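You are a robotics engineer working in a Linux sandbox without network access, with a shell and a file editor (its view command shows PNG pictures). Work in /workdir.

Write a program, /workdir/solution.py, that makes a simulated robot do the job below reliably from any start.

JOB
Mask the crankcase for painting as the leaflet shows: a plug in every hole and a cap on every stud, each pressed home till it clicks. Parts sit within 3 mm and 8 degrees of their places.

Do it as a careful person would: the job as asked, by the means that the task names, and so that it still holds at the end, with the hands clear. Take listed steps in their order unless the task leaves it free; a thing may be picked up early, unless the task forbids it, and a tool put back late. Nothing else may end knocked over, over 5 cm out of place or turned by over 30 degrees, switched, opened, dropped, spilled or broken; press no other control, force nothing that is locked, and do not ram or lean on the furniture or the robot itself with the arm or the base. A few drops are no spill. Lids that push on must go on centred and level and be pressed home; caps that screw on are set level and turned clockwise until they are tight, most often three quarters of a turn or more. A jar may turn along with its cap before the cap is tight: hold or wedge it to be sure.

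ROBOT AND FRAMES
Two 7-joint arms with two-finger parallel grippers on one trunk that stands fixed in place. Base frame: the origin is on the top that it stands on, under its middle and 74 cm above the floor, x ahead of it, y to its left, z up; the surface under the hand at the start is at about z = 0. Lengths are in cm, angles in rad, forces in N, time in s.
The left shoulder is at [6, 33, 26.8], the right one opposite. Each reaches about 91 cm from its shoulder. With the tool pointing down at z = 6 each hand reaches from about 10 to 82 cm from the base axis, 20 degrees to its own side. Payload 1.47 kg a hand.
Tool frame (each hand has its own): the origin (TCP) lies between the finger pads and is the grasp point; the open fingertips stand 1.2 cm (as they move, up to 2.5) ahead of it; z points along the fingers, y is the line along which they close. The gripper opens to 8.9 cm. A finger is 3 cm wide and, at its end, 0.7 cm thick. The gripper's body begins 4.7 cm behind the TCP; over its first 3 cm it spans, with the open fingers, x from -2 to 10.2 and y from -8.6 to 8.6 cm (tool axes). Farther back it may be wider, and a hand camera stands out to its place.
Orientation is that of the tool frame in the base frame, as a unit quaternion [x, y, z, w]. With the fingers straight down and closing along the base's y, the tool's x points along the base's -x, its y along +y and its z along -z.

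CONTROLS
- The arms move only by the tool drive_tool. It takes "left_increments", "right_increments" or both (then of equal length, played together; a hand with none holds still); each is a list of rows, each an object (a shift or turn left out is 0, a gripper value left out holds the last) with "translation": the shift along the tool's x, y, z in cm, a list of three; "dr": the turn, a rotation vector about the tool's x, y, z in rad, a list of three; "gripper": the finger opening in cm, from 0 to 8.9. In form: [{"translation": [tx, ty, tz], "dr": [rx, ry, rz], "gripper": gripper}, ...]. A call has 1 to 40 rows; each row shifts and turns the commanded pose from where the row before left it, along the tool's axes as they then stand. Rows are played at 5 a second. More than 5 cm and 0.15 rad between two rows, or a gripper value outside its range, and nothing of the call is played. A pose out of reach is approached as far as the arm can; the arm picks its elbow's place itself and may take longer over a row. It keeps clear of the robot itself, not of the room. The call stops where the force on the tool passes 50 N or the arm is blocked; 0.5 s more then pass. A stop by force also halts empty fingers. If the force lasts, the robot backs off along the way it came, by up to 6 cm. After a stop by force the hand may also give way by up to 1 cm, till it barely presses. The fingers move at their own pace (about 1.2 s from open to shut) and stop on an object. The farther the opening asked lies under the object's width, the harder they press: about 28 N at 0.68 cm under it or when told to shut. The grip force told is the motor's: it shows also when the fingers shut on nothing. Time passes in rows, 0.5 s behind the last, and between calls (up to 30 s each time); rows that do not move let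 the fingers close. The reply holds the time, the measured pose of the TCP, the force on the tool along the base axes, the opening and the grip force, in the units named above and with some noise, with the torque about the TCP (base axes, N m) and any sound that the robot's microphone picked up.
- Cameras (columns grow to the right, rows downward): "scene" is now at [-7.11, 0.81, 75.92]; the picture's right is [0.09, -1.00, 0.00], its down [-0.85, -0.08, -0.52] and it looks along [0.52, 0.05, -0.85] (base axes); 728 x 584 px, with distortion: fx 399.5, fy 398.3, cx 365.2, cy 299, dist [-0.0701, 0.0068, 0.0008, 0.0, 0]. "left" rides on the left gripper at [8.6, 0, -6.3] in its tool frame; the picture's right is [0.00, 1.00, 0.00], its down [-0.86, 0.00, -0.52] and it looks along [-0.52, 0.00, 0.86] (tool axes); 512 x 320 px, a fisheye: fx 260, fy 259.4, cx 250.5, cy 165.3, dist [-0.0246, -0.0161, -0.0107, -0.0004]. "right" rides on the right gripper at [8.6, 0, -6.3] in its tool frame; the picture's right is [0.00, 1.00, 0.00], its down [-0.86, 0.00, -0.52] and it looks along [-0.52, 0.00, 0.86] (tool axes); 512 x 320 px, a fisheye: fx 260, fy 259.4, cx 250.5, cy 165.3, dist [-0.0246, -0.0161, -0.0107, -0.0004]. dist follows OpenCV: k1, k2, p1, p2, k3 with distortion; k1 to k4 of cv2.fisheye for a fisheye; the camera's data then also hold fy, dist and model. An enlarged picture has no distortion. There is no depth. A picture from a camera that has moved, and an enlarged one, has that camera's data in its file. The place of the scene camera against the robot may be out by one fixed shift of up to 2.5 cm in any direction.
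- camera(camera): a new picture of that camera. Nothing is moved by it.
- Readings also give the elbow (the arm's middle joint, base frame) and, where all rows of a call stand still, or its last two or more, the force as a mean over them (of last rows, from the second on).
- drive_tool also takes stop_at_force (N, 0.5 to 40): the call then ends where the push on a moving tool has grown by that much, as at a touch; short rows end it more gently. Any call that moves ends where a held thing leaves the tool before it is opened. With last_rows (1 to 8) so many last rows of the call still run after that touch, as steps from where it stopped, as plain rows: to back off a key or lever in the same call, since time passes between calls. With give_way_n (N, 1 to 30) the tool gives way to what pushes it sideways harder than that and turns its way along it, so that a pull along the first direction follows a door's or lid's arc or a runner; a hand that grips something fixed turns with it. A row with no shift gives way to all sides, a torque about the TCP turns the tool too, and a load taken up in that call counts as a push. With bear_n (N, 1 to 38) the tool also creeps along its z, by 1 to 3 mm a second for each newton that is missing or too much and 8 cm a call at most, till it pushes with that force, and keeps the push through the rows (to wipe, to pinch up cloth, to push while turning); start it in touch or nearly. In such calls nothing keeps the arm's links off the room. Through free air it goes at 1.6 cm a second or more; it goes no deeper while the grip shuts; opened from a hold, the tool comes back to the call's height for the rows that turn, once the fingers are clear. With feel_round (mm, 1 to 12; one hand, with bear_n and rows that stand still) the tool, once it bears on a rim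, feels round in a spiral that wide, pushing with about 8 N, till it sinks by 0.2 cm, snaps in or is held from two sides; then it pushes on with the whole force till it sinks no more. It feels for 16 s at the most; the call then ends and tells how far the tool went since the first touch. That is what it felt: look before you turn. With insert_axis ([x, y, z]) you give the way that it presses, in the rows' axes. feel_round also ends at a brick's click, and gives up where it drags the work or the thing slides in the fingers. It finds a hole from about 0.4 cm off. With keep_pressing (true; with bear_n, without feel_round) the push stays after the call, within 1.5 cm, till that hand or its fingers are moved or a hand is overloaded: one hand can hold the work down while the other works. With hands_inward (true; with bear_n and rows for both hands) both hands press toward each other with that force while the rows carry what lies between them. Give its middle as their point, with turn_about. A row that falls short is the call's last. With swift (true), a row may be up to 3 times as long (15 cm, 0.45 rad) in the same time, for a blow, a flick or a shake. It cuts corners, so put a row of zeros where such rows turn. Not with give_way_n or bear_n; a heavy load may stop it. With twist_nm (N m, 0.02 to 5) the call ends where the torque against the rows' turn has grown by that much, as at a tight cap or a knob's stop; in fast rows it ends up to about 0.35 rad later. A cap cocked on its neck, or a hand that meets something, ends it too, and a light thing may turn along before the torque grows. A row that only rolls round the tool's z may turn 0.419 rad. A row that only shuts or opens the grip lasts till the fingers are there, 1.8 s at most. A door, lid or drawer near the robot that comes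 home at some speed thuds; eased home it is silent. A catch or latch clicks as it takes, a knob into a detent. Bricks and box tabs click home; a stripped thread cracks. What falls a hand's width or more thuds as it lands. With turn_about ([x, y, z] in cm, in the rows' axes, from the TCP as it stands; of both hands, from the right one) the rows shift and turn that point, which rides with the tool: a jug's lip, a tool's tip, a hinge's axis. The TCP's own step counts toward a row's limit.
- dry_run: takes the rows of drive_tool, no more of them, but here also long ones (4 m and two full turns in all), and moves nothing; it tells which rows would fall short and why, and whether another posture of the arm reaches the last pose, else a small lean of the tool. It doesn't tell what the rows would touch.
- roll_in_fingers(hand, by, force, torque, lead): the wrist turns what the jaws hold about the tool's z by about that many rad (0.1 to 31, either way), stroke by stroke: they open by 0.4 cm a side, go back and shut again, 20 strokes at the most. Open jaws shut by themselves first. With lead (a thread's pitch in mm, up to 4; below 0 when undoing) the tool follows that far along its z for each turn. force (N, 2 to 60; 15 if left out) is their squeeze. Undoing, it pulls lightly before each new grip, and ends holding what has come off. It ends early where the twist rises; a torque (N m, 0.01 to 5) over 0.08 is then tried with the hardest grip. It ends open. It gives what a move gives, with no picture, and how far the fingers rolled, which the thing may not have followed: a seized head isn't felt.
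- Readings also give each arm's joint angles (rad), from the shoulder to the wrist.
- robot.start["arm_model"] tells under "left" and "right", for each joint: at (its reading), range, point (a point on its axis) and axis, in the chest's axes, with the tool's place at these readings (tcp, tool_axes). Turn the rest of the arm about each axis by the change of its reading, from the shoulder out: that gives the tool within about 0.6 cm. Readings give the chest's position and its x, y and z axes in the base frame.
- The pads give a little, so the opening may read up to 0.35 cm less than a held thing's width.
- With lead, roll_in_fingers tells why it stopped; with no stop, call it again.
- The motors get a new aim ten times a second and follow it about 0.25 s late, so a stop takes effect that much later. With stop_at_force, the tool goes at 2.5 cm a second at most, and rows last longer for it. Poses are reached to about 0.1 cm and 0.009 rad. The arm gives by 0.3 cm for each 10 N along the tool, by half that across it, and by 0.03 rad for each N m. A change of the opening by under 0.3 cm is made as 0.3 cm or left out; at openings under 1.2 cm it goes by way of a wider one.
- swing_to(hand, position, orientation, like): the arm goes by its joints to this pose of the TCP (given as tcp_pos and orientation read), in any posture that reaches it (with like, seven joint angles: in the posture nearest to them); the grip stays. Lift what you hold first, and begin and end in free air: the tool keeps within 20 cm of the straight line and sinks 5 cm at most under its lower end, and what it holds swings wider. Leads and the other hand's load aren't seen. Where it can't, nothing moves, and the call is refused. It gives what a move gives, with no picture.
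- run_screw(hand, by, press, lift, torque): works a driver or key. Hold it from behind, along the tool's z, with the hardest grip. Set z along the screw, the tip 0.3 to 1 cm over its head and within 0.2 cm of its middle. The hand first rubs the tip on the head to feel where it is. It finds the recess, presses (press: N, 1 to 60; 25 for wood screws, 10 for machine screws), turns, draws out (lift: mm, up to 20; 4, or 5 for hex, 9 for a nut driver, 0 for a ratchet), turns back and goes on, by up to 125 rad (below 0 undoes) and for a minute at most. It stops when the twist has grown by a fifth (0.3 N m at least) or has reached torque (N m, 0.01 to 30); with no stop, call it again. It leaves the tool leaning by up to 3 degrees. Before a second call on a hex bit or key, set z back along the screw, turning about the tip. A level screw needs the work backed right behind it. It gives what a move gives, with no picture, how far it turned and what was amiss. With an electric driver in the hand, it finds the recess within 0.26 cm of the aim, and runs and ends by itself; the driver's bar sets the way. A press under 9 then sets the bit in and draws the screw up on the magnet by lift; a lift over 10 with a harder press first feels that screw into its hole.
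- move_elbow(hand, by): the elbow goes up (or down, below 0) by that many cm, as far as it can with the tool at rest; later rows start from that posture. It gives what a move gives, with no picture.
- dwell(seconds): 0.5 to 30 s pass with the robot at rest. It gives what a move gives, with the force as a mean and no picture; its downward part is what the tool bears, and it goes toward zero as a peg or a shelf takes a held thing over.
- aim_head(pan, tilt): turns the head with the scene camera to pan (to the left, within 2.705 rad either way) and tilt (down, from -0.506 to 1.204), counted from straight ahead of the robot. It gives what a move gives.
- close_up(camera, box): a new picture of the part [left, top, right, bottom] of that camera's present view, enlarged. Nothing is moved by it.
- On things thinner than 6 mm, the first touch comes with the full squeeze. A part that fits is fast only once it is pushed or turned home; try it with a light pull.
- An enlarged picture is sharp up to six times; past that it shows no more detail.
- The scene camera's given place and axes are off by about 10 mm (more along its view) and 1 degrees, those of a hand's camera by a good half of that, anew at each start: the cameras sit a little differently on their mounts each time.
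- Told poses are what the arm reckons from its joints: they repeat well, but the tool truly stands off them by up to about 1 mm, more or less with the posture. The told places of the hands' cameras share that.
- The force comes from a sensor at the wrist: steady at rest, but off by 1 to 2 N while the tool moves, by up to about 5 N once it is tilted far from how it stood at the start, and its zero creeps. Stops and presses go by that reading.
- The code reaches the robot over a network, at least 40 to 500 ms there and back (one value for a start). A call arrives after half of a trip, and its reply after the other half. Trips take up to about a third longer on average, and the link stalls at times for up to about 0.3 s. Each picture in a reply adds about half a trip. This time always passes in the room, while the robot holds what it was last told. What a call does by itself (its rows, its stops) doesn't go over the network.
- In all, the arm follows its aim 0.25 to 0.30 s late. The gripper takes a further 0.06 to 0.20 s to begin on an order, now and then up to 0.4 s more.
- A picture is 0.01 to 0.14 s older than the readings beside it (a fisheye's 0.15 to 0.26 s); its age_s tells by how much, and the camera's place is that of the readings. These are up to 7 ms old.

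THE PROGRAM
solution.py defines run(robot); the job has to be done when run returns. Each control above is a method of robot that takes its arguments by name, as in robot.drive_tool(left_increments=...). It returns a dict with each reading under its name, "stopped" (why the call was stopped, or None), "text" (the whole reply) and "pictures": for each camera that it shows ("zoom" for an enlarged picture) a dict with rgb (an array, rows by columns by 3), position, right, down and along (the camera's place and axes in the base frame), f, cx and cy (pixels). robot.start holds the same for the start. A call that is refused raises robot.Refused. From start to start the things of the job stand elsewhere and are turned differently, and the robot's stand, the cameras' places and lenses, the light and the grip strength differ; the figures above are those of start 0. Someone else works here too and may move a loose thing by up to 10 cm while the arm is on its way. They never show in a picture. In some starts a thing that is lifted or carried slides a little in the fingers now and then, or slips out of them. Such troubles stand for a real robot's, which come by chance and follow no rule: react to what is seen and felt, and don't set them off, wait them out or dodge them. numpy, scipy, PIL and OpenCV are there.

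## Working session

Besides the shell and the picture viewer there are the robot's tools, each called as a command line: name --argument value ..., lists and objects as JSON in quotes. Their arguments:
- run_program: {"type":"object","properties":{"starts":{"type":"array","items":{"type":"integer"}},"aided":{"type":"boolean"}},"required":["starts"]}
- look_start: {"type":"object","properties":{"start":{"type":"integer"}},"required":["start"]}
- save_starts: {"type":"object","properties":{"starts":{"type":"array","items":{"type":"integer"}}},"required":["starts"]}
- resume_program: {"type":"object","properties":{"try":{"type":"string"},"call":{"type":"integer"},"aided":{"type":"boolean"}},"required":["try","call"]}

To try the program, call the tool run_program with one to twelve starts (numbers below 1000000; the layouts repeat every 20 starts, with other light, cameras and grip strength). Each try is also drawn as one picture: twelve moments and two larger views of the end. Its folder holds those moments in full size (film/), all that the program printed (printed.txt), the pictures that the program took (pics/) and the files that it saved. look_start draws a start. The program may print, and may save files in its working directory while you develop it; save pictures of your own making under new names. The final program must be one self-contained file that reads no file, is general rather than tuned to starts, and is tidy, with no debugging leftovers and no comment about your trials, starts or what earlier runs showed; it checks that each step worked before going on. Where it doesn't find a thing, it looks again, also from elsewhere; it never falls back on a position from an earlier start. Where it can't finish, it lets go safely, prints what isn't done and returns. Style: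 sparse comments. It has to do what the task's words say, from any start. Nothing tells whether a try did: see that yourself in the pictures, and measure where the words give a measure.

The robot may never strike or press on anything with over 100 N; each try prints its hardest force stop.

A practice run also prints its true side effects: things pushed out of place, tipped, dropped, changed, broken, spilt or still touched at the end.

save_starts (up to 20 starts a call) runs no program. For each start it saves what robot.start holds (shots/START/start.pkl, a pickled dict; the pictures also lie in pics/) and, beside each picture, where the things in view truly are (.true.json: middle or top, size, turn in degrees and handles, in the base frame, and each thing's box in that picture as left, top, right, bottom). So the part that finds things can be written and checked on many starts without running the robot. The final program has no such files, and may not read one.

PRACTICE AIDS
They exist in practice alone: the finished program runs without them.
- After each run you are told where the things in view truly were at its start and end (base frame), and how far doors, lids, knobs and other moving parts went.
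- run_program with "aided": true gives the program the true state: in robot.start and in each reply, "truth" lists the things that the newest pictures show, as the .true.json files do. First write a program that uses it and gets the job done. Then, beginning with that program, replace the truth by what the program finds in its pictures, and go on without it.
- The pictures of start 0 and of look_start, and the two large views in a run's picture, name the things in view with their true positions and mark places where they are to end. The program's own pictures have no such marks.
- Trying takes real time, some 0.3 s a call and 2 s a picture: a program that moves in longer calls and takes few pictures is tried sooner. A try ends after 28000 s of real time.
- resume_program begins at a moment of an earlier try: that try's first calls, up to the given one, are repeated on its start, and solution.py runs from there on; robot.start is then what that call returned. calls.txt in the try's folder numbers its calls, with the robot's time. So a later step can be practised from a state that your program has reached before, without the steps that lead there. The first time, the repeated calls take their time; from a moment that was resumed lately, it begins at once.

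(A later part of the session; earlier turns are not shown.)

View /workdir/runs/003_start1/film.png

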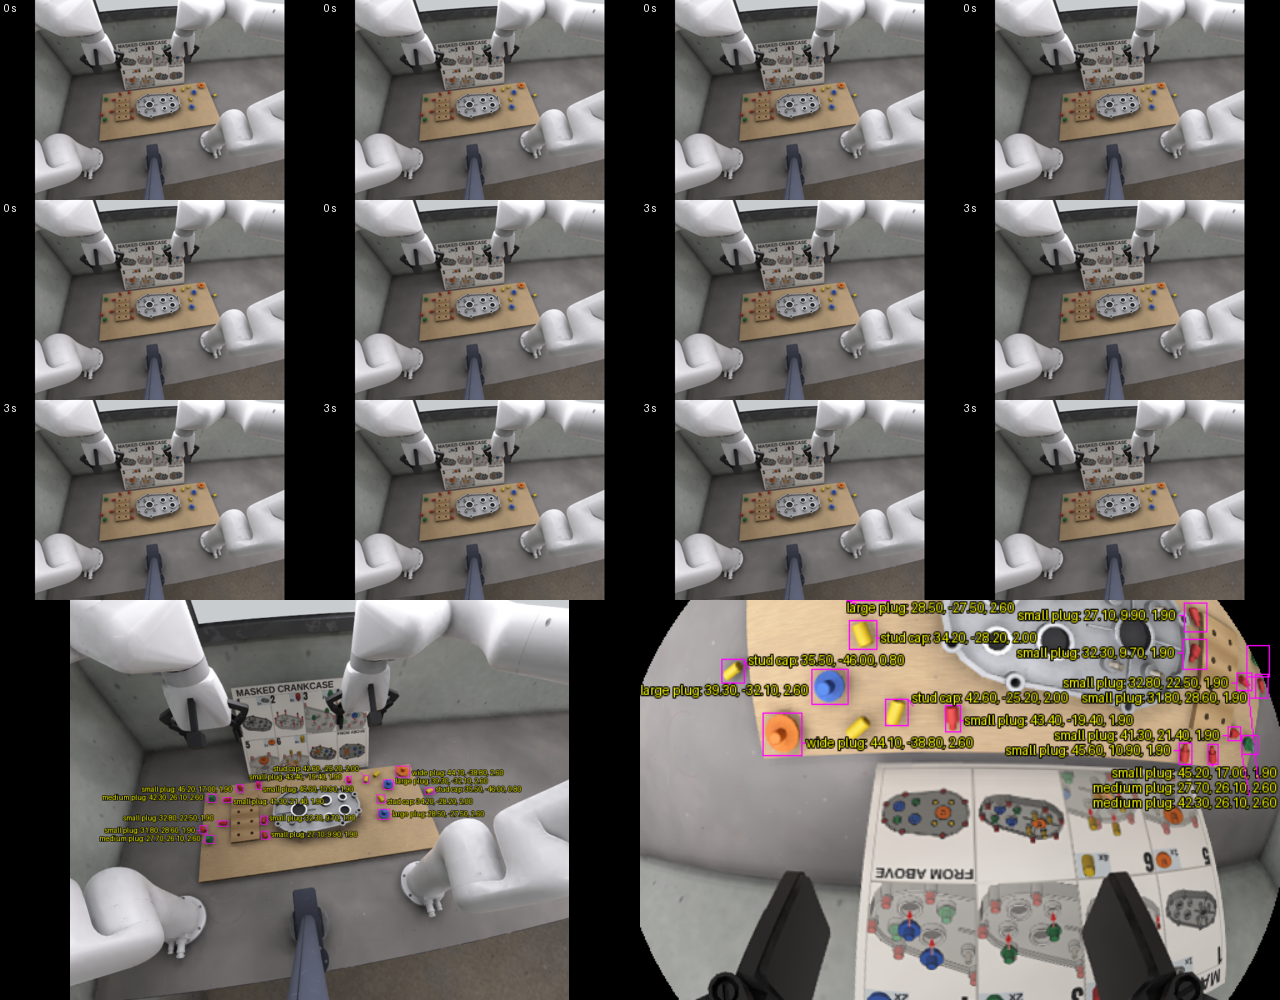

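View /workdir/runs/003_start1/pics/001_zoom.png

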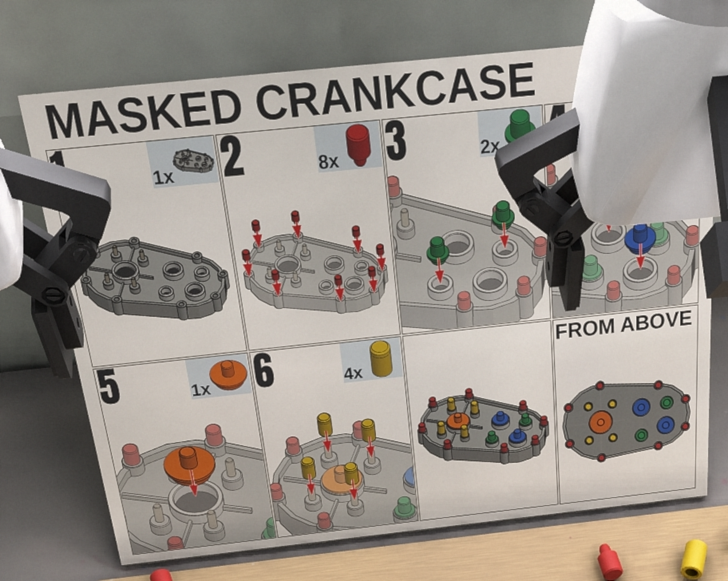

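View /workdir/runs/003_start1/pics/005_zoom.png

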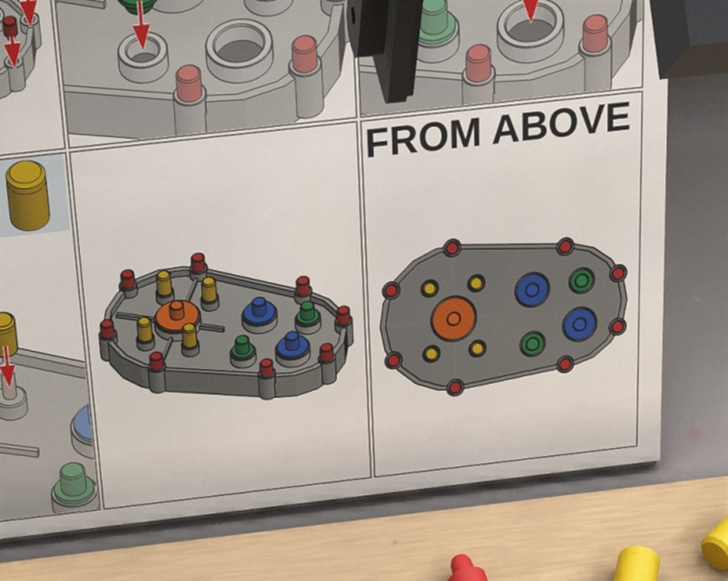

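View /workdir/runs/003_start1/pics/006_zoom.png

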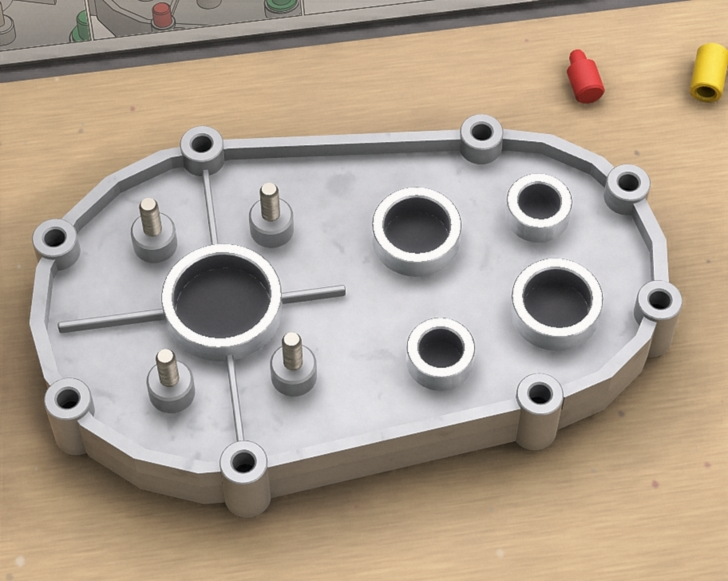

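View /workdir/runs/003_start1/pics/007_zoom.png

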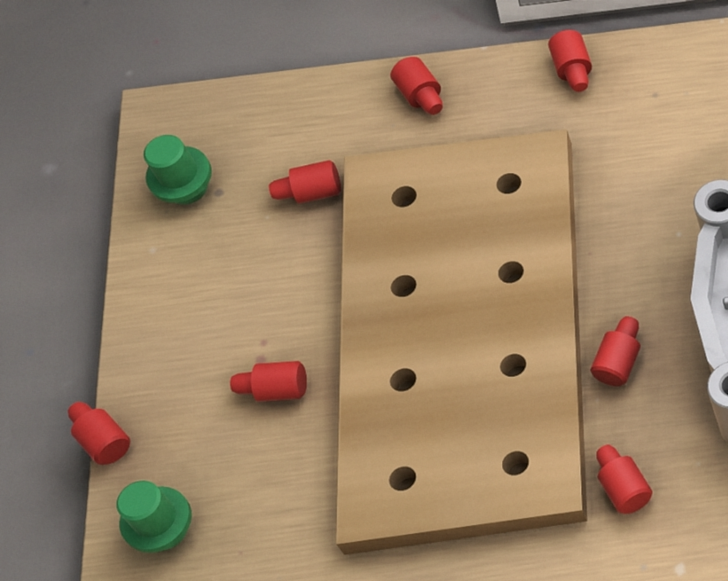

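View /workdir/runs/003_start1/pics/008_zoom.png

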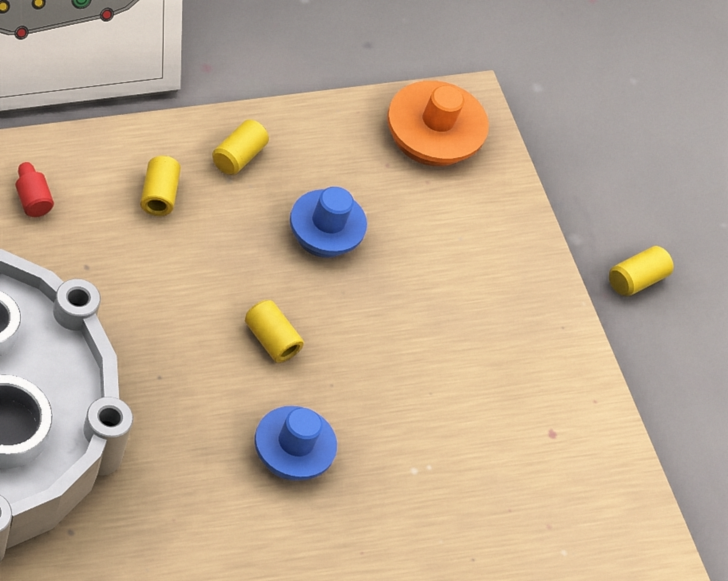

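```bash
cd /workdir; mkdir -p w; python3 - <<'E'
import pickle, numpy as np, cv2
ims=[]
for s in range(20):
    d=pickle.load(open(f'shots/{s}/start.pkl','rb'))
    im=d['pictures']['scene']['rgb'][90:430,130:610].copy()
    cv2.putText(im,str(s),(5,25),0,0.8,(255,255,0),2)
    ims.append(im)
    print(s,d['left_tcp_pos'],d['right_tcp_pos'],d['left_joint angles'],d['right_joint angles'],d['head pan, tilt'],d['pictures']['scene']['position'], d['pictures']['left']['f'],d['pictures']['right']['f'],d['chest position'])
for k in range(2):
    g=np.vstack([np.hstack(ims[k*9+3*r:k*9+3*r+3]) for r in range(3)])
    cv2.imwrite(f'w/grid{k}.png',g[...,::-1])
E
```

```text
0 [37.43, 38.15, 32.36] [46.2, -2.45, 36.41] [-0.873, -0.654, 0.51, 2.257, 0.302, 1.478, 2.66] [0.48, 0.105, 0.183, 1.527, -0.019, 1.511, -2.478] [0.091, 1.021] [-7.11  0.81 75.92] 260.0 260.0 [-0.01, 0.03, 26.81]
1 [36.37, 14.59, 33.6] [42.18, -19.12, 28.87] [1.075, -0.468, -0.41, 2.135, -0.185, 1.44, -2.414] [1.412, -0.513, -0.853, 2.162, -0.389, 1.351, -2.424] [-0.154, 1.033] [-7.29 -1.34 75.8 ] 260.0 260.0 [0.01, 0.01, 26.82]
2 [34.5, 18.49, 34.93] [43.83, -14.81, 28.66] [0.915, -0.569, -0.318, 2.182, -0.169, 1.508, -2.485] [1.454, -0.333, -0.881, 2.077, -0.265, 1.29, -2.468] [0.026, 1.025] [-7.11  0.22 75.88] 260.0 260.0 [-0.01, -0.01, 26.82]
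3 [46.99, 42.56, 27.17] [38.78, -5.56, 32.11] [-1.004, -0.251, 0.703, 2.112, 0.171, 1.227, 2.768] [0.63, -0.176, 0.061, 1.963, 0.01, 1.354, -2.456] [-0.08, 1.033] [-7.21 -0.7  75.81] 260.0 260.0 [0.01, -0.0, 26.79]
4 [35.58, 16.21, 34.0] [42.32, -18.72, 27.69] [1.077, -0.525, -0.421, 2.161, -0.208, 1.471, -2.412] [1.419, -0.497, -0.869, 2.185, -0.387, 1.312, -2.426] [-0.066, 0.977] [-6.67 -0.61 76.32] 260.0 260.0 [0.01, 0.01, 26.8]
5 [35.39, 29.78, 31.9] [38.24, -8.31, 35.8] [0.792, -0.733, -0.471, 2.323, -0.311, 1.501, -2.688] [0.773, -0.243, -0.103, 1.92, -0.024, 1.463, -2.466] [-0.03, 1.03] [-7.17 -0.26 75.84] 260.0 260.0 [0.0, 0.01, 26.8]
6 [38.71, 25.39, 35.61] [38.83, -5.15, 31.78] [1.237, -0.686, -0.679, 2.103, -0.41, 1.604, -2.475] [0.63, -0.168, 0.066, 1.963, 0.01, 1.344, -2.449] [-0.03, 0.983] [-6.7  -0.28 76.27] 260.0 260.0 [-0.02, -0.01, 26.8]
7 [39.36, 24.38, 32.2] [37.99, -9.35, 31.17] [0.866, -0.527, -0.471, 2.203, -0.232, 1.421, -2.655] [0.845, -0.281, -0.183, 2.084, -0.051, 1.335, -2.459] [0.04, 1.028] [-7.15  0.34 75.85] 260.0 260.0 [0.01, -0.0, 26.8]
8 [41.23, 20.91, 28.17] [37.82, -10.23, 31.23] [0.372, -0.356, -0.037, 2.241, -0.012, 1.257, -2.8] [0.831, -0.304, -0.183, 2.103, -0.052, 1.339, -2.47] [-0.168, 0.995] [-6.94 -1.54 76.16] 260.0 260.0 [0.0, -0.01, 26.81]
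9 [43.42, 16.01, 25.73] [33.53, -20.23, 34.71] [1.005, -0.25, -0.531, 2.18, -0.136, 1.182, -2.601] [1.077, -0.675, -0.435, 2.22, -0.267, 1.55, -2.407] [-0.312, 1.038] [-7.66 -2.7  75.76] 260.0 260.0 [0.01, 0.01, 26.79]
10 [37.41, 27.37, 32.9] [45.86, -6.12, 25.94] [0.979, -0.682, -0.564, 2.238, -0.344, 1.51, -2.595] [0.511, 0.017, 0.084, 1.929, -0.002, 1.194, -2.548] [-0.152, 1.065] [-7.61 -1.28 75.53] 260.0 260.0 [0.01, 0.01, 26.8]
11 [36.49, 28.45, 35.24] [45.46, -8.76, 27.87] [0.904, -0.688, -0.504, 2.189, -0.311, 1.576, -2.641] [0.478, -0.049, 0.07, 1.95, 0.003, 1.243, -2.594] [-0.002, 1.035] [-7.21e+00 -2.00e-02  7.58e+01] 260.0 260.0 [-0.01, 0.0, 26.8]
12 [42.02, 48.14, 29.88] [38.94, -4.17, 32.74] [-0.763, -0.316, 0.316, 2.143, 0.101, 1.302, 2.651] [0.651, -0.143, 0.063, 1.911, 0.009, 1.374, -2.431] [0.028, 1.038] [-7.24  0.25 75.76] 260.0 260.0 [0.01, -0.01, 26.8]
13 [35.07, 17.39, 33.99] [37.53, -11.11, 35.77] [0.768, -0.517, -0.206, 2.19, -0.103, 1.459, -2.541] [0.869, -0.323, -0.215, 1.99, -0.068, 1.47, -2.47] [-0.12, 1.004] [-6.97 -1.09 76.06] 260.0 260.0 [0.01, 0.0, 26.81]
14 [41.91, 19.56, 27.55] [43.78, -14.96, 27.76] [0.668, -0.328, -0.272, 2.224, -0.093, 1.237, -2.702] [1.454, -0.335, -0.89, 2.101, -0.271, 1.267, -2.468] [-0.093, 0.979] [-6.71 -0.87 76.3 ] 260.0 260.0 [-0.0, -0.02, 26.81]
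15 [34.13, 19.14, 34.58] [43.59, -15.53, 26.41] [1.087, -0.637, -0.436, 2.204, -0.255, 1.527, -2.4] [1.454, -0.353, -0.904, 2.145, -0.29, 1.234, -2.461] [0.026, 1.03] [-7.16  0.23 75.84] 260.0 260.0 [-0.03, -0.04, 26.8]
16 [51.23, 35.67, 26.31] [38.13, -8.78, 28.61] [1.262, 1.096, -1.946, 1.936, 0.99, 1.712, 2.332] [0.764, -0.257, -0.105, 2.14, -0.03, 1.258, -2.47] [-0.049, 1.03] [-7.17 -0.44 75.84] 260.0 260.0 [0.01, 0.02, 26.79]
17 [40.92, 21.61, 28.24] [37.69, -10.62, 35.23] [0.656, -0.393, -0.29, 2.253, -0.115, 1.269, -2.721] [0.876, -0.312, -0.216, 1.995, -0.066, 1.452, -2.464] [0.038, 1.005] [-6.94  0.35 76.05] 260.0 260.0 [0.0, -0.0, 26.8]
18 [38.59, 25.53, 28.82] [57.84, -5.54, 26.37] [0.939, -0.6, -0.559, 2.32, -0.311, 1.36, -2.613] [0.012, 0.454, 0.627, 1.424, -0.267, 1.349, -2.494] [-0.106, 1.026] [-7.16 -0.95 75.87] 260.0 260.0 [-0.01, -0.01, 26.81]
19 [35.4, 16.72, 34.3] [44.07, -14.04, 27.22] [0.927, -0.511, -0.314, 2.162, -0.152, 1.471, -2.477] [1.456, -0.291, -0.894, 2.093, -0.237, 1.243, -2.482] [-0.099, 0.977] [-6.69 -0.93 76.32] 260.0 260.0 [-0.0, 0.0, 26.8]
```

View /workdir/w/grid0.png

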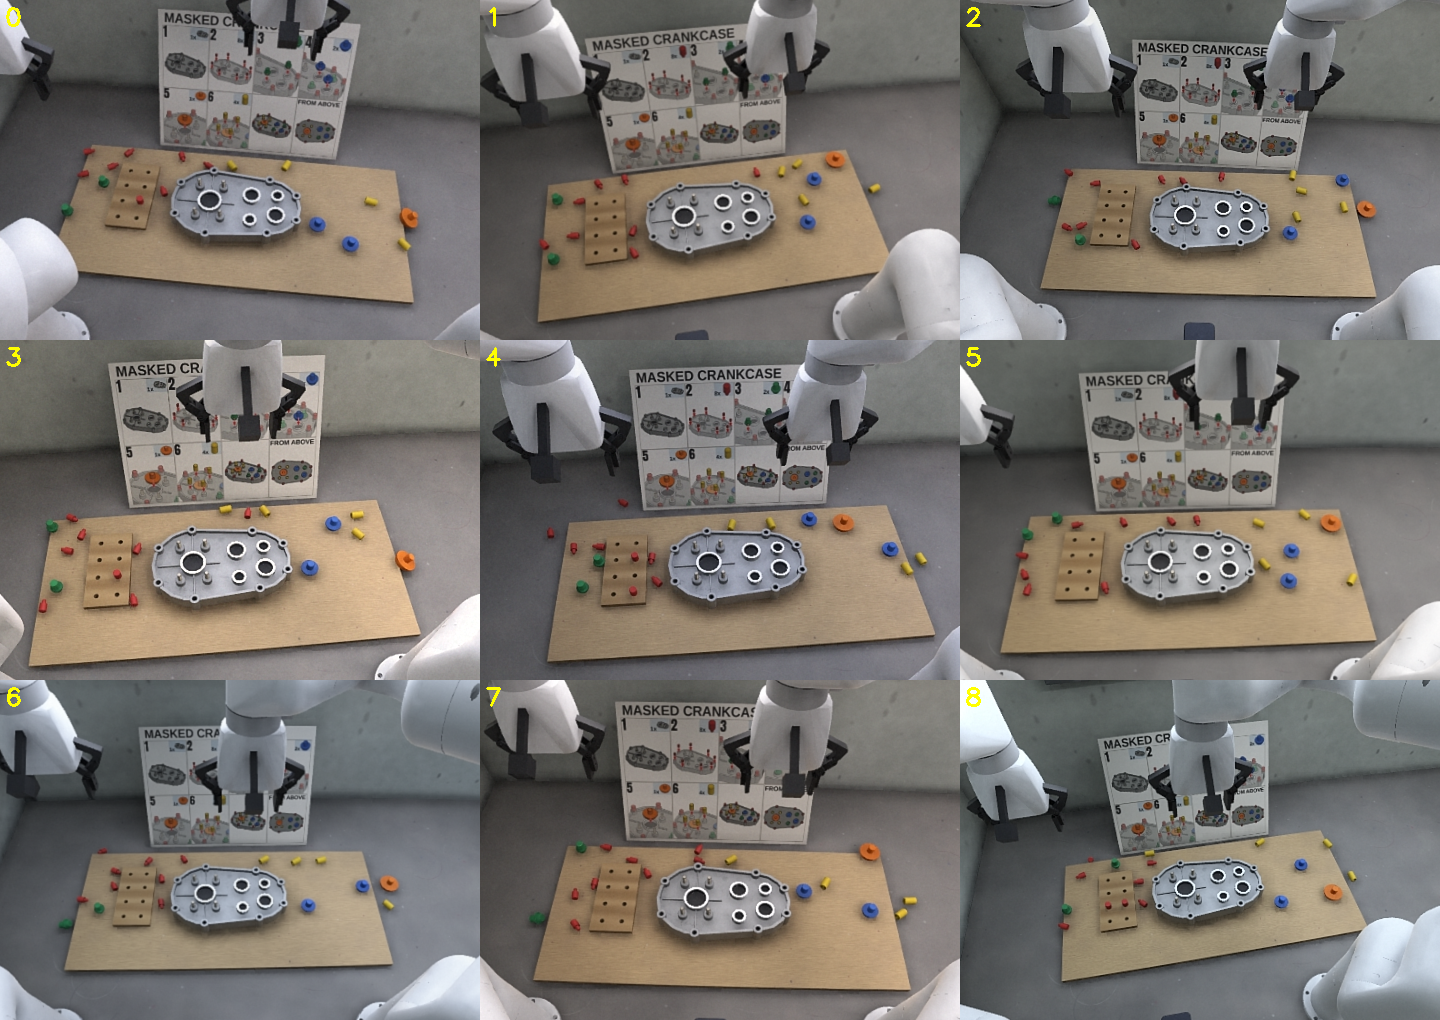

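View /workdir/w/grid1.png

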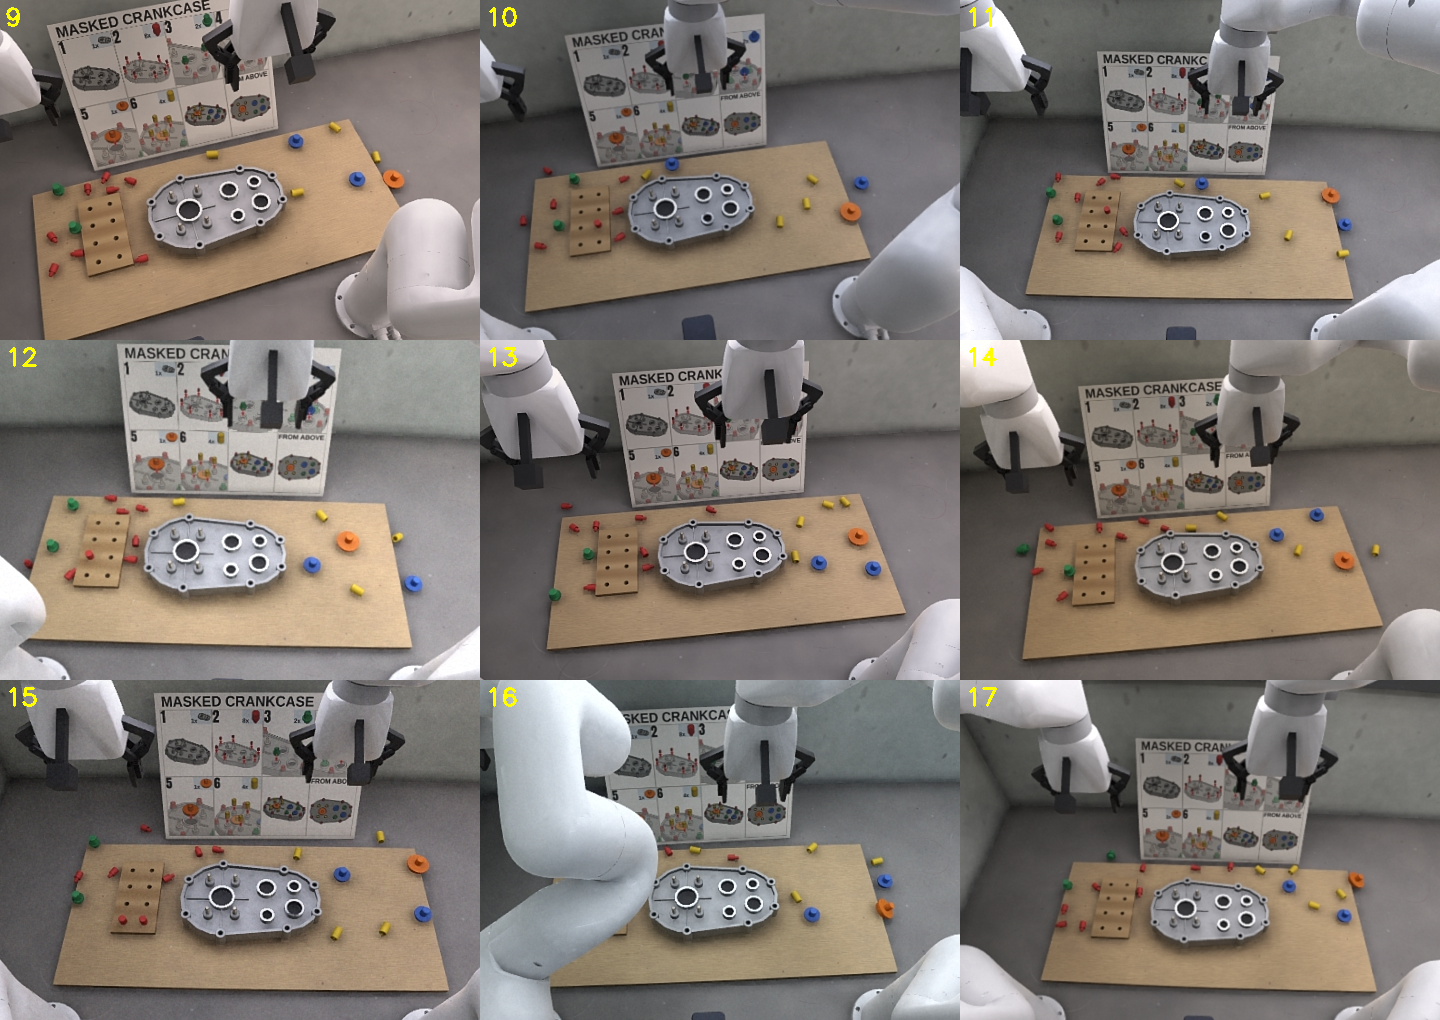

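```bash
cd /workdir; cat > solution.py <<'E'
import numpy as np, time, pickle, os, inspect
from scipy.spatial.transform import Rotation as Rot
DOWN=np.array([[-1,0,0],[0,1,0],[0,0,-1.]])
def pose(r,h): return np.array(r[h+'_tcp_pos']),Rot.from_quat(r[h+'_orientation']).as_matrix()
def rows(p,R,q,S,step=4.,turn=.14):
    rv=Rot.from_matrix(R.T@S).as_rotvec()
    n=int(max(1,np.ceil(np.linalg.norm(q-p)/step),np.ceil(np.linalg.norm(rv)/turn)))
    out=[]
    for i in range(n):
        Ri=R@Rot.from_rotvec(rv*i/n).as_matrix()
        out.append(dict(translation=(Ri.T@(q-p)/n).tolist(),dr=(rv/n).tolist()))
    return out
def run(robot):
    print(os.getcwd(),[a for a in dir(robot) if not a.startswith('_')])
    st={'r':robot.start}
    log=[]
    def go(h,q,S,g=None,**k):
        p,R=pose(st['r'],h); q=np.array(q,float)
        rw=rows(p,R,q,S)
        if g is not None: rw[0]['gripper']=g
        t=time.time()
        r=robot.drive_tool(**{h+'_increments':rw},**k); st['r']=r
        p,R=pose(r,h)
        print('go',h,len(rw),'real',round(time.time()-t,2),'clock',r['clock'],p-q,Rot.from_matrix(R@S.T).as_rotvec().round(4),r['stopped'],list(r['pictures']),r[h+'_joint angles'])
        return r
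    def snap(c,box=None):
        t=time.time()
        r=robot.camera(camera=c) if box is None else robot.close_up(camera=c,box=box)
        print('snap',c,box,round(time.time()-t,2),r.get('clock'),[ (k,v['rgb'].shape,v['f']) for k,v in r['pictures'].items()])
        log.append((c,box,st['r'],r))
        return r
    Z=lambda a:Rot.from_euler('z',a,degrees=True).as_matrix()
    r=go('right',[30,-35,28],DOWN); print(r['text'])
    r=go('left',[36,-2,16],DOWN)
    r=snap('left'); print(r['text'], r.keys())
    r=snap('left',[130,0,380,200]); print(r['text'], r.keys())
    r=snap('left',[0,0,512,320])
    r=snap('left',[200,100,300,200])
    r=snap('left',[0,100,100,200])
    for y in (6,-10):
        go('left',[36,y,13],DOWN); snap('left',[130,0,380,200])
    go('left',[34,-2,14],Z(60)@DOWN); snap('left',[130,0,380,200])
    go('left',[34,-2,14],Z(120)@DOWN); snap('left',[130,0,380,200])
    go('left',[30,10,14],DOWN,g=1.4)
    go('left',[30,10,14],DOWN,g=1.4)
    snap('left'); snap('left',[170,150,330,320])
    p,R=pose(st['r'],'left')
    r=robot.dry_run(left_increments=[dict(dr=[0,0,3.0]),dict(dr=[0,0,-6.0]),dict(translation=[-80,0,0])]); print(r)
    go('left',[30,10,14],DOWN,g=0)
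    go('left',[30,10,14],DOWN,g=0)
    snap('left',[170,150,330,320])
    r=robot.dwell(seconds=0.5); print(r['text'])
    pickle.dump(log,open('log.pkl','wb'))
E
```

```text
(no output)
```

run_program --starts '[1]'

```text
start 1: the program ran to its end; ended at 23 s after 24 calls; force stops 0; side effects: none; picture: runs/004_start1/film.png
truly, at the start (base frame, cm): small plug middle [31.8, 28.6, 1.9], turned 36.0 degrees; small plug middle [27.1, 9.9, 1.9], turned 24.0 degrees; small plug middle [41.3, 21.4, 1.9], turned 96.0 degrees; small plug middle [32.3, 9.7, 1.9], turned -24.0 degrees; small plug middle [32.8, 22.5, 1.9], turned 85.0 degrees; small plug middle [43.4, -19.4, 1.9], turned 3.0 degrees; small plug middle [45.2, 17.0, 1.9], turned -150.0 degrees; small plug middle [45.6, 10.9, 1.9], turned -166.0 degrees; medium plug middle [27.7, 26.1, 2.6], turned -45.0 degrees; medium plug middle [42.3, 26.1, 2.6], turned -132.0 degrees; large plug middle [28.5, -27.5, 2.6], turned -90.0 degrees; large plug middle [39.3, -32.1, 2.6], turned -61.0 degrees; wide plug middle [44.1, -38.8, 2.6], turned 177.0 degrees; stud cap middle [34.2, -28.2, 2.0], turned -161.0 degrees; stud cap middle [35.5, -46.0, 0.8], turned -70.0 degrees; stud cap middle [42.6, -25.2, 2.0], turned 158.0 degrees
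truly, at the end (base frame, cm): small plug middle [31.8, 28.6, 1.9], turned 36.0 degrees; small plug middle [27.1, 9.9, 1.9], turned 24.0 degrees; small plug middle [41.3, 21.4, 1.9], turned 96.0 degrees; small plug middle [32.3, 9.7, 1.9], turned -24.0 degrees; small plug middle [32.8, 22.5, 1.9], turned 85.0 degrees; small plug middle [43.4, -19.4, 1.9], turned 3.0 degrees; small plug middle [45.2, 17.0, 1.9], turned -150.0 degrees; small plug middle [45.6, 10.9, 1.9], turned -166.0 degrees; medium plug middle [27.7, 26.1, 2.6], turned -45.0 degrees; medium plug middle [42.3, 26.1, 2.6], turned -132.0 degrees; large plug middle [28.5, -27.5, 2.6], turned -90.0 degrees; large plug middle [39.3, -32.1, 2.6], turned -61.0 degrees; wide plug middle [44.1, -38.8, 2.6], turned 177.0 degrees; stud cap middle [34.2, -28.2, 2.0], turned -161.0 degrees; stud cap middle [35.5, -46.0, 0.8], turned -70.0 degrees; stud cap middle [42.6, -25.2, 2.0], turned 158.0 degrees
 None [] [1.239, 0.309, -0.3, 1.957, 0.12, 0.899, -2.264]
snap left [130, 0, 380, 200] 0.48 None [('zoom', (512, 512, 3), 395.8)]
go left 8 real 0.62 clock 11.4 [0.01 0.03 0.01] [-0.0025 -0.0037  0.0045] None [] [1.29, 0.045, -0.396, 2.262, 0.021, 0.834, -1.21]
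snap left [130, 0, 380, 200] 0.69 None [('zoom', (512, 512, 3), 395.8)]
go left 8 real 0.62 clock 14.0 [ 0.04  0.   -0.06] [ 0.0007 -0.0027 -0.0045] None [] [1.279, 0.051, -0.386, 2.258, 0.021, 0.836, -0.171]
snap left [130, 0, 380, 200] 0.52 None [('zoom', (512, 512, 3), 395.8)]
go left 15 real 0.94 clock 17.9 [-0.06  0.07 -0.01] [ 0.002  0.006 -0.004] None [] [1.403, -0.419, -0.642, 2.644, -0.321, 0.869, -2.129]
go left 1 real 0.47 clock 18.9 [ 0.02 -0.07  0.01] [ 0.002 -0.004  0.006] None [] [1.4, -0.415, -0.635, 2.644, -0.325, 0.862, -2.114]
snap left None 0.42 None [('left', (320, 512, 3), 260.0)]
snap left [170, 150, 330, 320] 0.51 None [('zoom', (512, 512, 3), 653.9)]
{'stopped': None, 'text': 'left hand would fall short: row 1, 2 (row 1: joint 2, 7 at its end (1 is at the shoulder); short by 0.2 cm and 1.222 rad; another posture of the arm reaches the last pose)', 'left hand would fall short': 'row 1, 2 (row 1: joint 2, 7 at its end (1 is at the shoulder); short by 0.2 cm and 1.222 rad; another posture of the arm reaches the last pose)', 'pictures': {}}
go left 1 real 0.35 clock 21.0 [ 0.05 -0.03  0.  ] [ 0.002  0.004 -0.002] None [] [1.405, -0.412, -0.642, 2.639, -0.318, 0.869, -2.129]
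go left 1 real 0.25 clock 21.9 [-0.04  0.    0.  ] [-0.006  0.    -0.004] None [] [1.4, -0.422, -0.639, 2.648, -0.325, 0.862, -2.126]
snap left [170, 150, 330, 320] 0.48 None [('zoom', (512, 512, 3), 653.9)]
clock: 23.4
left_tcp_pos: [29.97, 10.01, 13.99]
left_orientation: [0.001, 1.0, -0.002, 0.0]
left_ft_force: [0.3, -0.4, 0.3]
left_mean force: [0.24, -0.21, 0.23]
left_ft_torque: [0.08, 0.06, -0.01]
left_grip_width: 0.0
left_grasp_force: 22.7
left_joint angles: [1.4, -0.421, -0.639, 2.648, -0.323, 0.862, -2.128]
left_elbow: [7.69, 41.51, 55.28]
right_tcp_pos: [29.95, -35.01, 27.94]
right_orientation: [0.0, 1.0, 0.0, 0.0]
right_ft_force: [0.0, -0.4, 0.3]
right_mean force: [0.01, -0.25, 0.21]
right_ft_torque: [0.07, 0.0, 0.01]
right_grip_width: 8.88
right_grasp_force: 0.0
right_joint angles: [0.976, -1.166, -0.623, 2.522, -0.571, 1.684, -2.515]
right_elbow: [-5.62, -55.59, 42.3]
chest position: [0.01, 0.01, 26.82]
chest axes: [[1.0, 0.0, 0.0], [0.0, 1.0, 0.0], [0.0, 0.0, 1.0]]
head pan, tilt: [-0.154, 1.033]
```

```bash
cd /workdir; d=$(ls -d runs/* | tail -1); cat $d/printed.txt; ls $d $d/pics
```

```text
/workdir/runs/004_start1 ['Refused', 'start']
go right 6 real 0.5 clock 1.9 [-0.06  0.01 -0.07] [ 0.002 -0.004  0.   ] None [] [0.974, -1.169, -0.621, 2.524, -0.571, 1.682, -2.515]
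clock: 1.9
left_tcp_pos: [36.37, 14.59, 33.6]
left_orientation: [0.001, 1.0, 0.001, 0.002]
left_ft_force: [0.0, 0.1, 0.0]
left_ft_torque: [-0.02, 0.0, 0.0]
left_grip_width: 8.88
left_grasp_force: 0.1
left_joint angles: [1.073, -0.468, -0.41, 2.136, -0.185, 1.44, -2.414]
left_elbow: [3.61, 41.81, 55.1]
right_tcp_pos: [29.94, -34.99, 27.93]
right_orientation: [0.0, 1.0, 0.001, 0.002]
right_ft_force: [-0.2, -0.2, 0.2]
right_ft_torque: [0.03, -0.03, 0.01]
right_grip_width: 8.88
right_grasp_force: 0.0
right_joint angles: [0.974, -1.169, -0.621, 2.524, -0.571, 1.682, -2.515]
right_elbow: [-5.7, -55.61, 42.19]
right joints allow a turn about the tool's z of: [6.283, -1.571]
chest position: [0.01, 0.01, 26.82]
chest axes: [[1.0, -0.0001, 0.0], [0.0001, 1.0, 0.0], [0.0, 0.0, 1.0]]
head pan, tilt: [-0.154, 1.033]
go left 7 real 0.52 clock 4.0 [-0.02 -0.02  0.  ] [ 0.004 -0.002 -0.002] None [] [1.18, 0.056, -0.319, 2.183, 0.017, 0.906, -2.293]
snap left None 0.78 None [('left', (320, 512, 3), 260.0)]
taken dict_keys(['stopped', 'text', 'taken', 'pictures'])
snap left [130, 0, 380, 200] 0.53 None [('zoom', (512, 512, 3), 395.8)]
1.52 times; it has an f, cx and cy of its own dict_keys(['stopped', 'text', '1.52 times; it has an f, cx and cy of its own', 'pictures'])
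snap left [0, 0, 512, 320] 0.49 None [('zoom', (512, 512, 3), 119.4)]
snap left [200, 100, 300, 200] 0.48 None [('zoom', (512, 512, 3), 1282.7)]
snap left [0, 100, 100, 200] 0.42 None [('zoom', (512, 512, 3), 472.8)]
go left 3 real 0.54 clock 6.7 [-0.02  0.06  0.04] [-0.008 -0.002  0.004] None [] [1.096, -0.087, -0.367, 2.438, -0.037, 0.778, -2.381]
snap left [130, 0, 380, 200] 0.46 None [('zoom', (512, 512, 3), 395.8)]
go left 5 real 0.51 clock 8.8 [ 0.   -0.08 -0.05] [0.002 0.008 0.002] None [] [1.239, 0.309, -0.3, 1.957, 0.12, 0.899, -2.264]
snap left [130, 0, 380, 200] 0.48 None [('zoom', (512, 512, 3), 395.8)]
go left 8 real 0.62 clock 11.4 [0.01 0.03 0.01] [-0.0025 -0.0037  0.0045] None [] [1.29, 0.045, -0.396, 2.262, 0.021, 0.834, -1.21]
snap left [130, 0, 380, 200] 0.69 None [('zoom', (512, 512, 3), 395.8)]
go left 8 real 0.62 clock 14.0 [ 0.04  0.   -0.06] [ 0.0007 -0.0027 -0.0045] None [] [1.279, 0.051, -0.386, 2.258, 0.021, 0.836, -0.171]
snap left [130, 0, 380, 200] 0.52 None [('zoom', (512, 512, 3), 395.8)]
go left 15 real 0.94 clock 17.9 [-0.06  0.07 -0.01] [ 0.002  0.006 -0.004] None [] [1.403, -0.419, -0.642, 2.644, -0.321, 0.869, -2.129]
go left 1 real 0.47 clock 18.9 [ 0.02 -0.07  0.01] [ 0.002 -0.004  0.006] None [] [1.4, -0.415, -0.635, 2.644, -0.325, 0.862, -2.114]
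snap left None 0.42 None [('left', (320, 512, 3), 260.0)]
snap left [170, 150, 330, 320] 0.51 None [('zoom', (512, 512, 3), 653.9)]
{'stopped': None, 'text': 'left hand would fall short: row 1, 2 (row 1: joint 2, 7 at its end (1 is at the shoulder); short by 0.2 cm and 1.222 rad; another posture of the arm reaches the last pose)', 'left hand would fall short': 'row 1, 2 (row 1: joint 2, 7 at its end (1 is at the shoulder); short by 0.2 cm and 1.222 rad; another posture of the arm reaches the last pose)', 'pictures': {}}
go left 1 real 0.35 clock 21.0 [ 0.05 -0.03  0.  ] [ 0.002  0.004 -0.002] None [] [1.405, -0.412, -0.642, 2.639, -0.318, 0.869, -2.129]
go left 1 real 0.25 clock 21.9 [-0.04  0.    0.  ] [-0.006  0.    -0.004] None [] [1.4, -0.422, -0.639, 2.648, -0.325, 0.862, -2.126]
snap left [170, 150, 330, 320] 0.48 None [('zoom', (512, 512, 3), 653.9)]
clock: 23.4
left_tcp_pos: [29.97, 10.01, 13.99]
left_orientation: [0.001, 1.0, -0.002, 0.0]
left_ft_force: [0.3, -0.4, 0.3]
left_mean force: [0.24, -0.21, 0.23]
left_ft_torque: [0.08, 0.06, -0.01]
left_grip_width: 0.0
left_grasp_force: 22.7
left_joint angles: [1.4, -0.421, -0.639, 2.648, -0.323, 0.862, -2.128]
left_elbow: [7.69, 41.51, 55.28]
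right_tcp_pos: [29.95, -35.01, 27.94]
right_orientation: [0.0, 1.0, 0.0, 0.0]
right_ft_force: [0.0, -0.4, 0.3]
right_mean force: [0.01, -0.25, 0.21]
right_ft_torque: [0.07, 0.0, 0.01]
right_grip_width: 8.88
right_grasp_force: 0.0
right_joint angles: [0.976, -1.166, -0.623, 2.522, -0.571, 1.684, -2.515]
right_elbow: [-5.62, -55.59, 42.3]
chest position: [0.01, 0.01, 26.82]
chest axes: [[1.0, 0.0, 0.0], [0.0, 1.0, 0.0], [0.0, 0.0, 1.0]]
head pan, tilt: [-0.154, 1.033]
runs/004_start1:
calls.txt
film
film.png
log.pkl
pics
printed.txt
solution.py

runs/004_start1/pics:
000_left.json
000_left.png
000_right.json
000_right.png
000_scene.json
000_scene.png
003_left.json
003_left.png
004_zoom.json
004_zoom.png
005_zoom.json
005_zoom.png
006_zoom.json
006_zoom.png
007_zoom.json
007_zoom.png
010_zoom.json
010_zoom.png
012_zoom.json
012_zoom.png
015_zoom.json
015_zoom.png
017_zoom.json
017_zoom.png
021_left.json
021_left.png
022_zoom.json
022_zoom.png
026_zoom.json
026_zoom.png
```

```bash
cd /workdir; cat > w/mont.py <<'E'
import sys, cv2, numpy as np, os
def mont(files,out,cols=3,size=512):
    ims=[]
    for f in files:
        im=cv2.imread(f) if isinstance(f,str) else f
        s=size/max(im.shape[:2]); im=cv2.resize(im,None,fx=s,fy=s,interpolation=cv2.INTER_AREA if s<1 else cv2.INTER_CUBIC)
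        c=np.zeros((size,size,3),np.uint8); c[:im.shape[0],:im.shape[1]]=im[:size,:size]
        if isinstance(f,str): cv2.putText(c,os.path.basename(f)[:-4],(4,16),0,0.55,(0,255,255),2)
        ims.append(c)
    while len(ims)%cols: ims.append(np.zeros_like(ims[0]))
    cv2.imwrite(out,np.vstack([np.hstack(ims[i:i+cols]) for i in range(0,len(ims),cols)]))
if __name__=='__main__':
    mont(sys.argv[4:],sys.argv[1],int(sys.argv[2]),int(sys.argv[3]))
E
cd runs/004_start1/pics; python3 /workdir/w/mont.py /workdir/w/m.png 3 512 003_left.png 004_zoom.png 005_zoom.png 006_zoom.png 007_zoom.png 010_zoom.png 021_left.png 022_zoom.png 026_zoom.png; for f in 003_left 004_zoom 005_zoom 006_zoom 007_zoom 022_zoom; do cat $f.json; echo; done
```

```text
{"position": [27.28, -1.94, 22.31], "right": [0.0026, 1.0, -0.0003], "down": [0.8546, -0.002, 0.5192], "along": [0.5193, -0.0017, -0.8546], "f": 260.0, "cx": 250.5, "cy": 165.3, "fy": 259.4, "dist": [-0.0246, -0.0161, -0.0107, -0.0004], "model": "fisheye", "age_s": 0.199}
{"position": [27.28, -1.92, 22.32], "right": [0.0026, 1.0, -0.0012], "down": [0.8544, -0.0016, 0.5196], "along": [0.5196, -0.0024, -0.8544], "f": 395.8, "cx": 244.0, "cy": 397.8, "age_s": 0.212}
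{"position": [27.28, -1.92, 22.32], "right": [0.0026, 1.0, -0.0014], "down": [0.8543, -0.0014, 0.5197], "along": [0.5197, -0.0026, -0.8543], "f": 119.4, "cx": 255.8, "cy": 255.8, "age_s": 0.215}
{"position": [27.28, -1.92, 22.33], "right": [0.0026, 1.0, -0.0015], "down": [0.8543, -0.0014, 0.5198], "along": [0.5198, -0.0027, -0.8543], "f": 1282.7, "cx": 258.5, "cy": 335.8, "age_s": 0.218}
{"position": [27.29, -1.92, 22.33], "right": [0.0026, 1.0, -0.0015], "down": [0.8542, -0.0014, 0.5198], "along": [0.5198, -0.0027, -0.8542], "f": 472.8, "cx": 825.5, "cy": 309.3, "age_s": 0.208}
{"position": [21.34, 9.91, 20.29], "right": [-0.0065, 1.0, -0.0007], "down": [0.8535, 0.006, 0.5211], "along": [0.5211, 0.0028, -0.8535], "f": 653.9, "cx": 257.4, "cy": 39.7, "age_s": 0.195}
```

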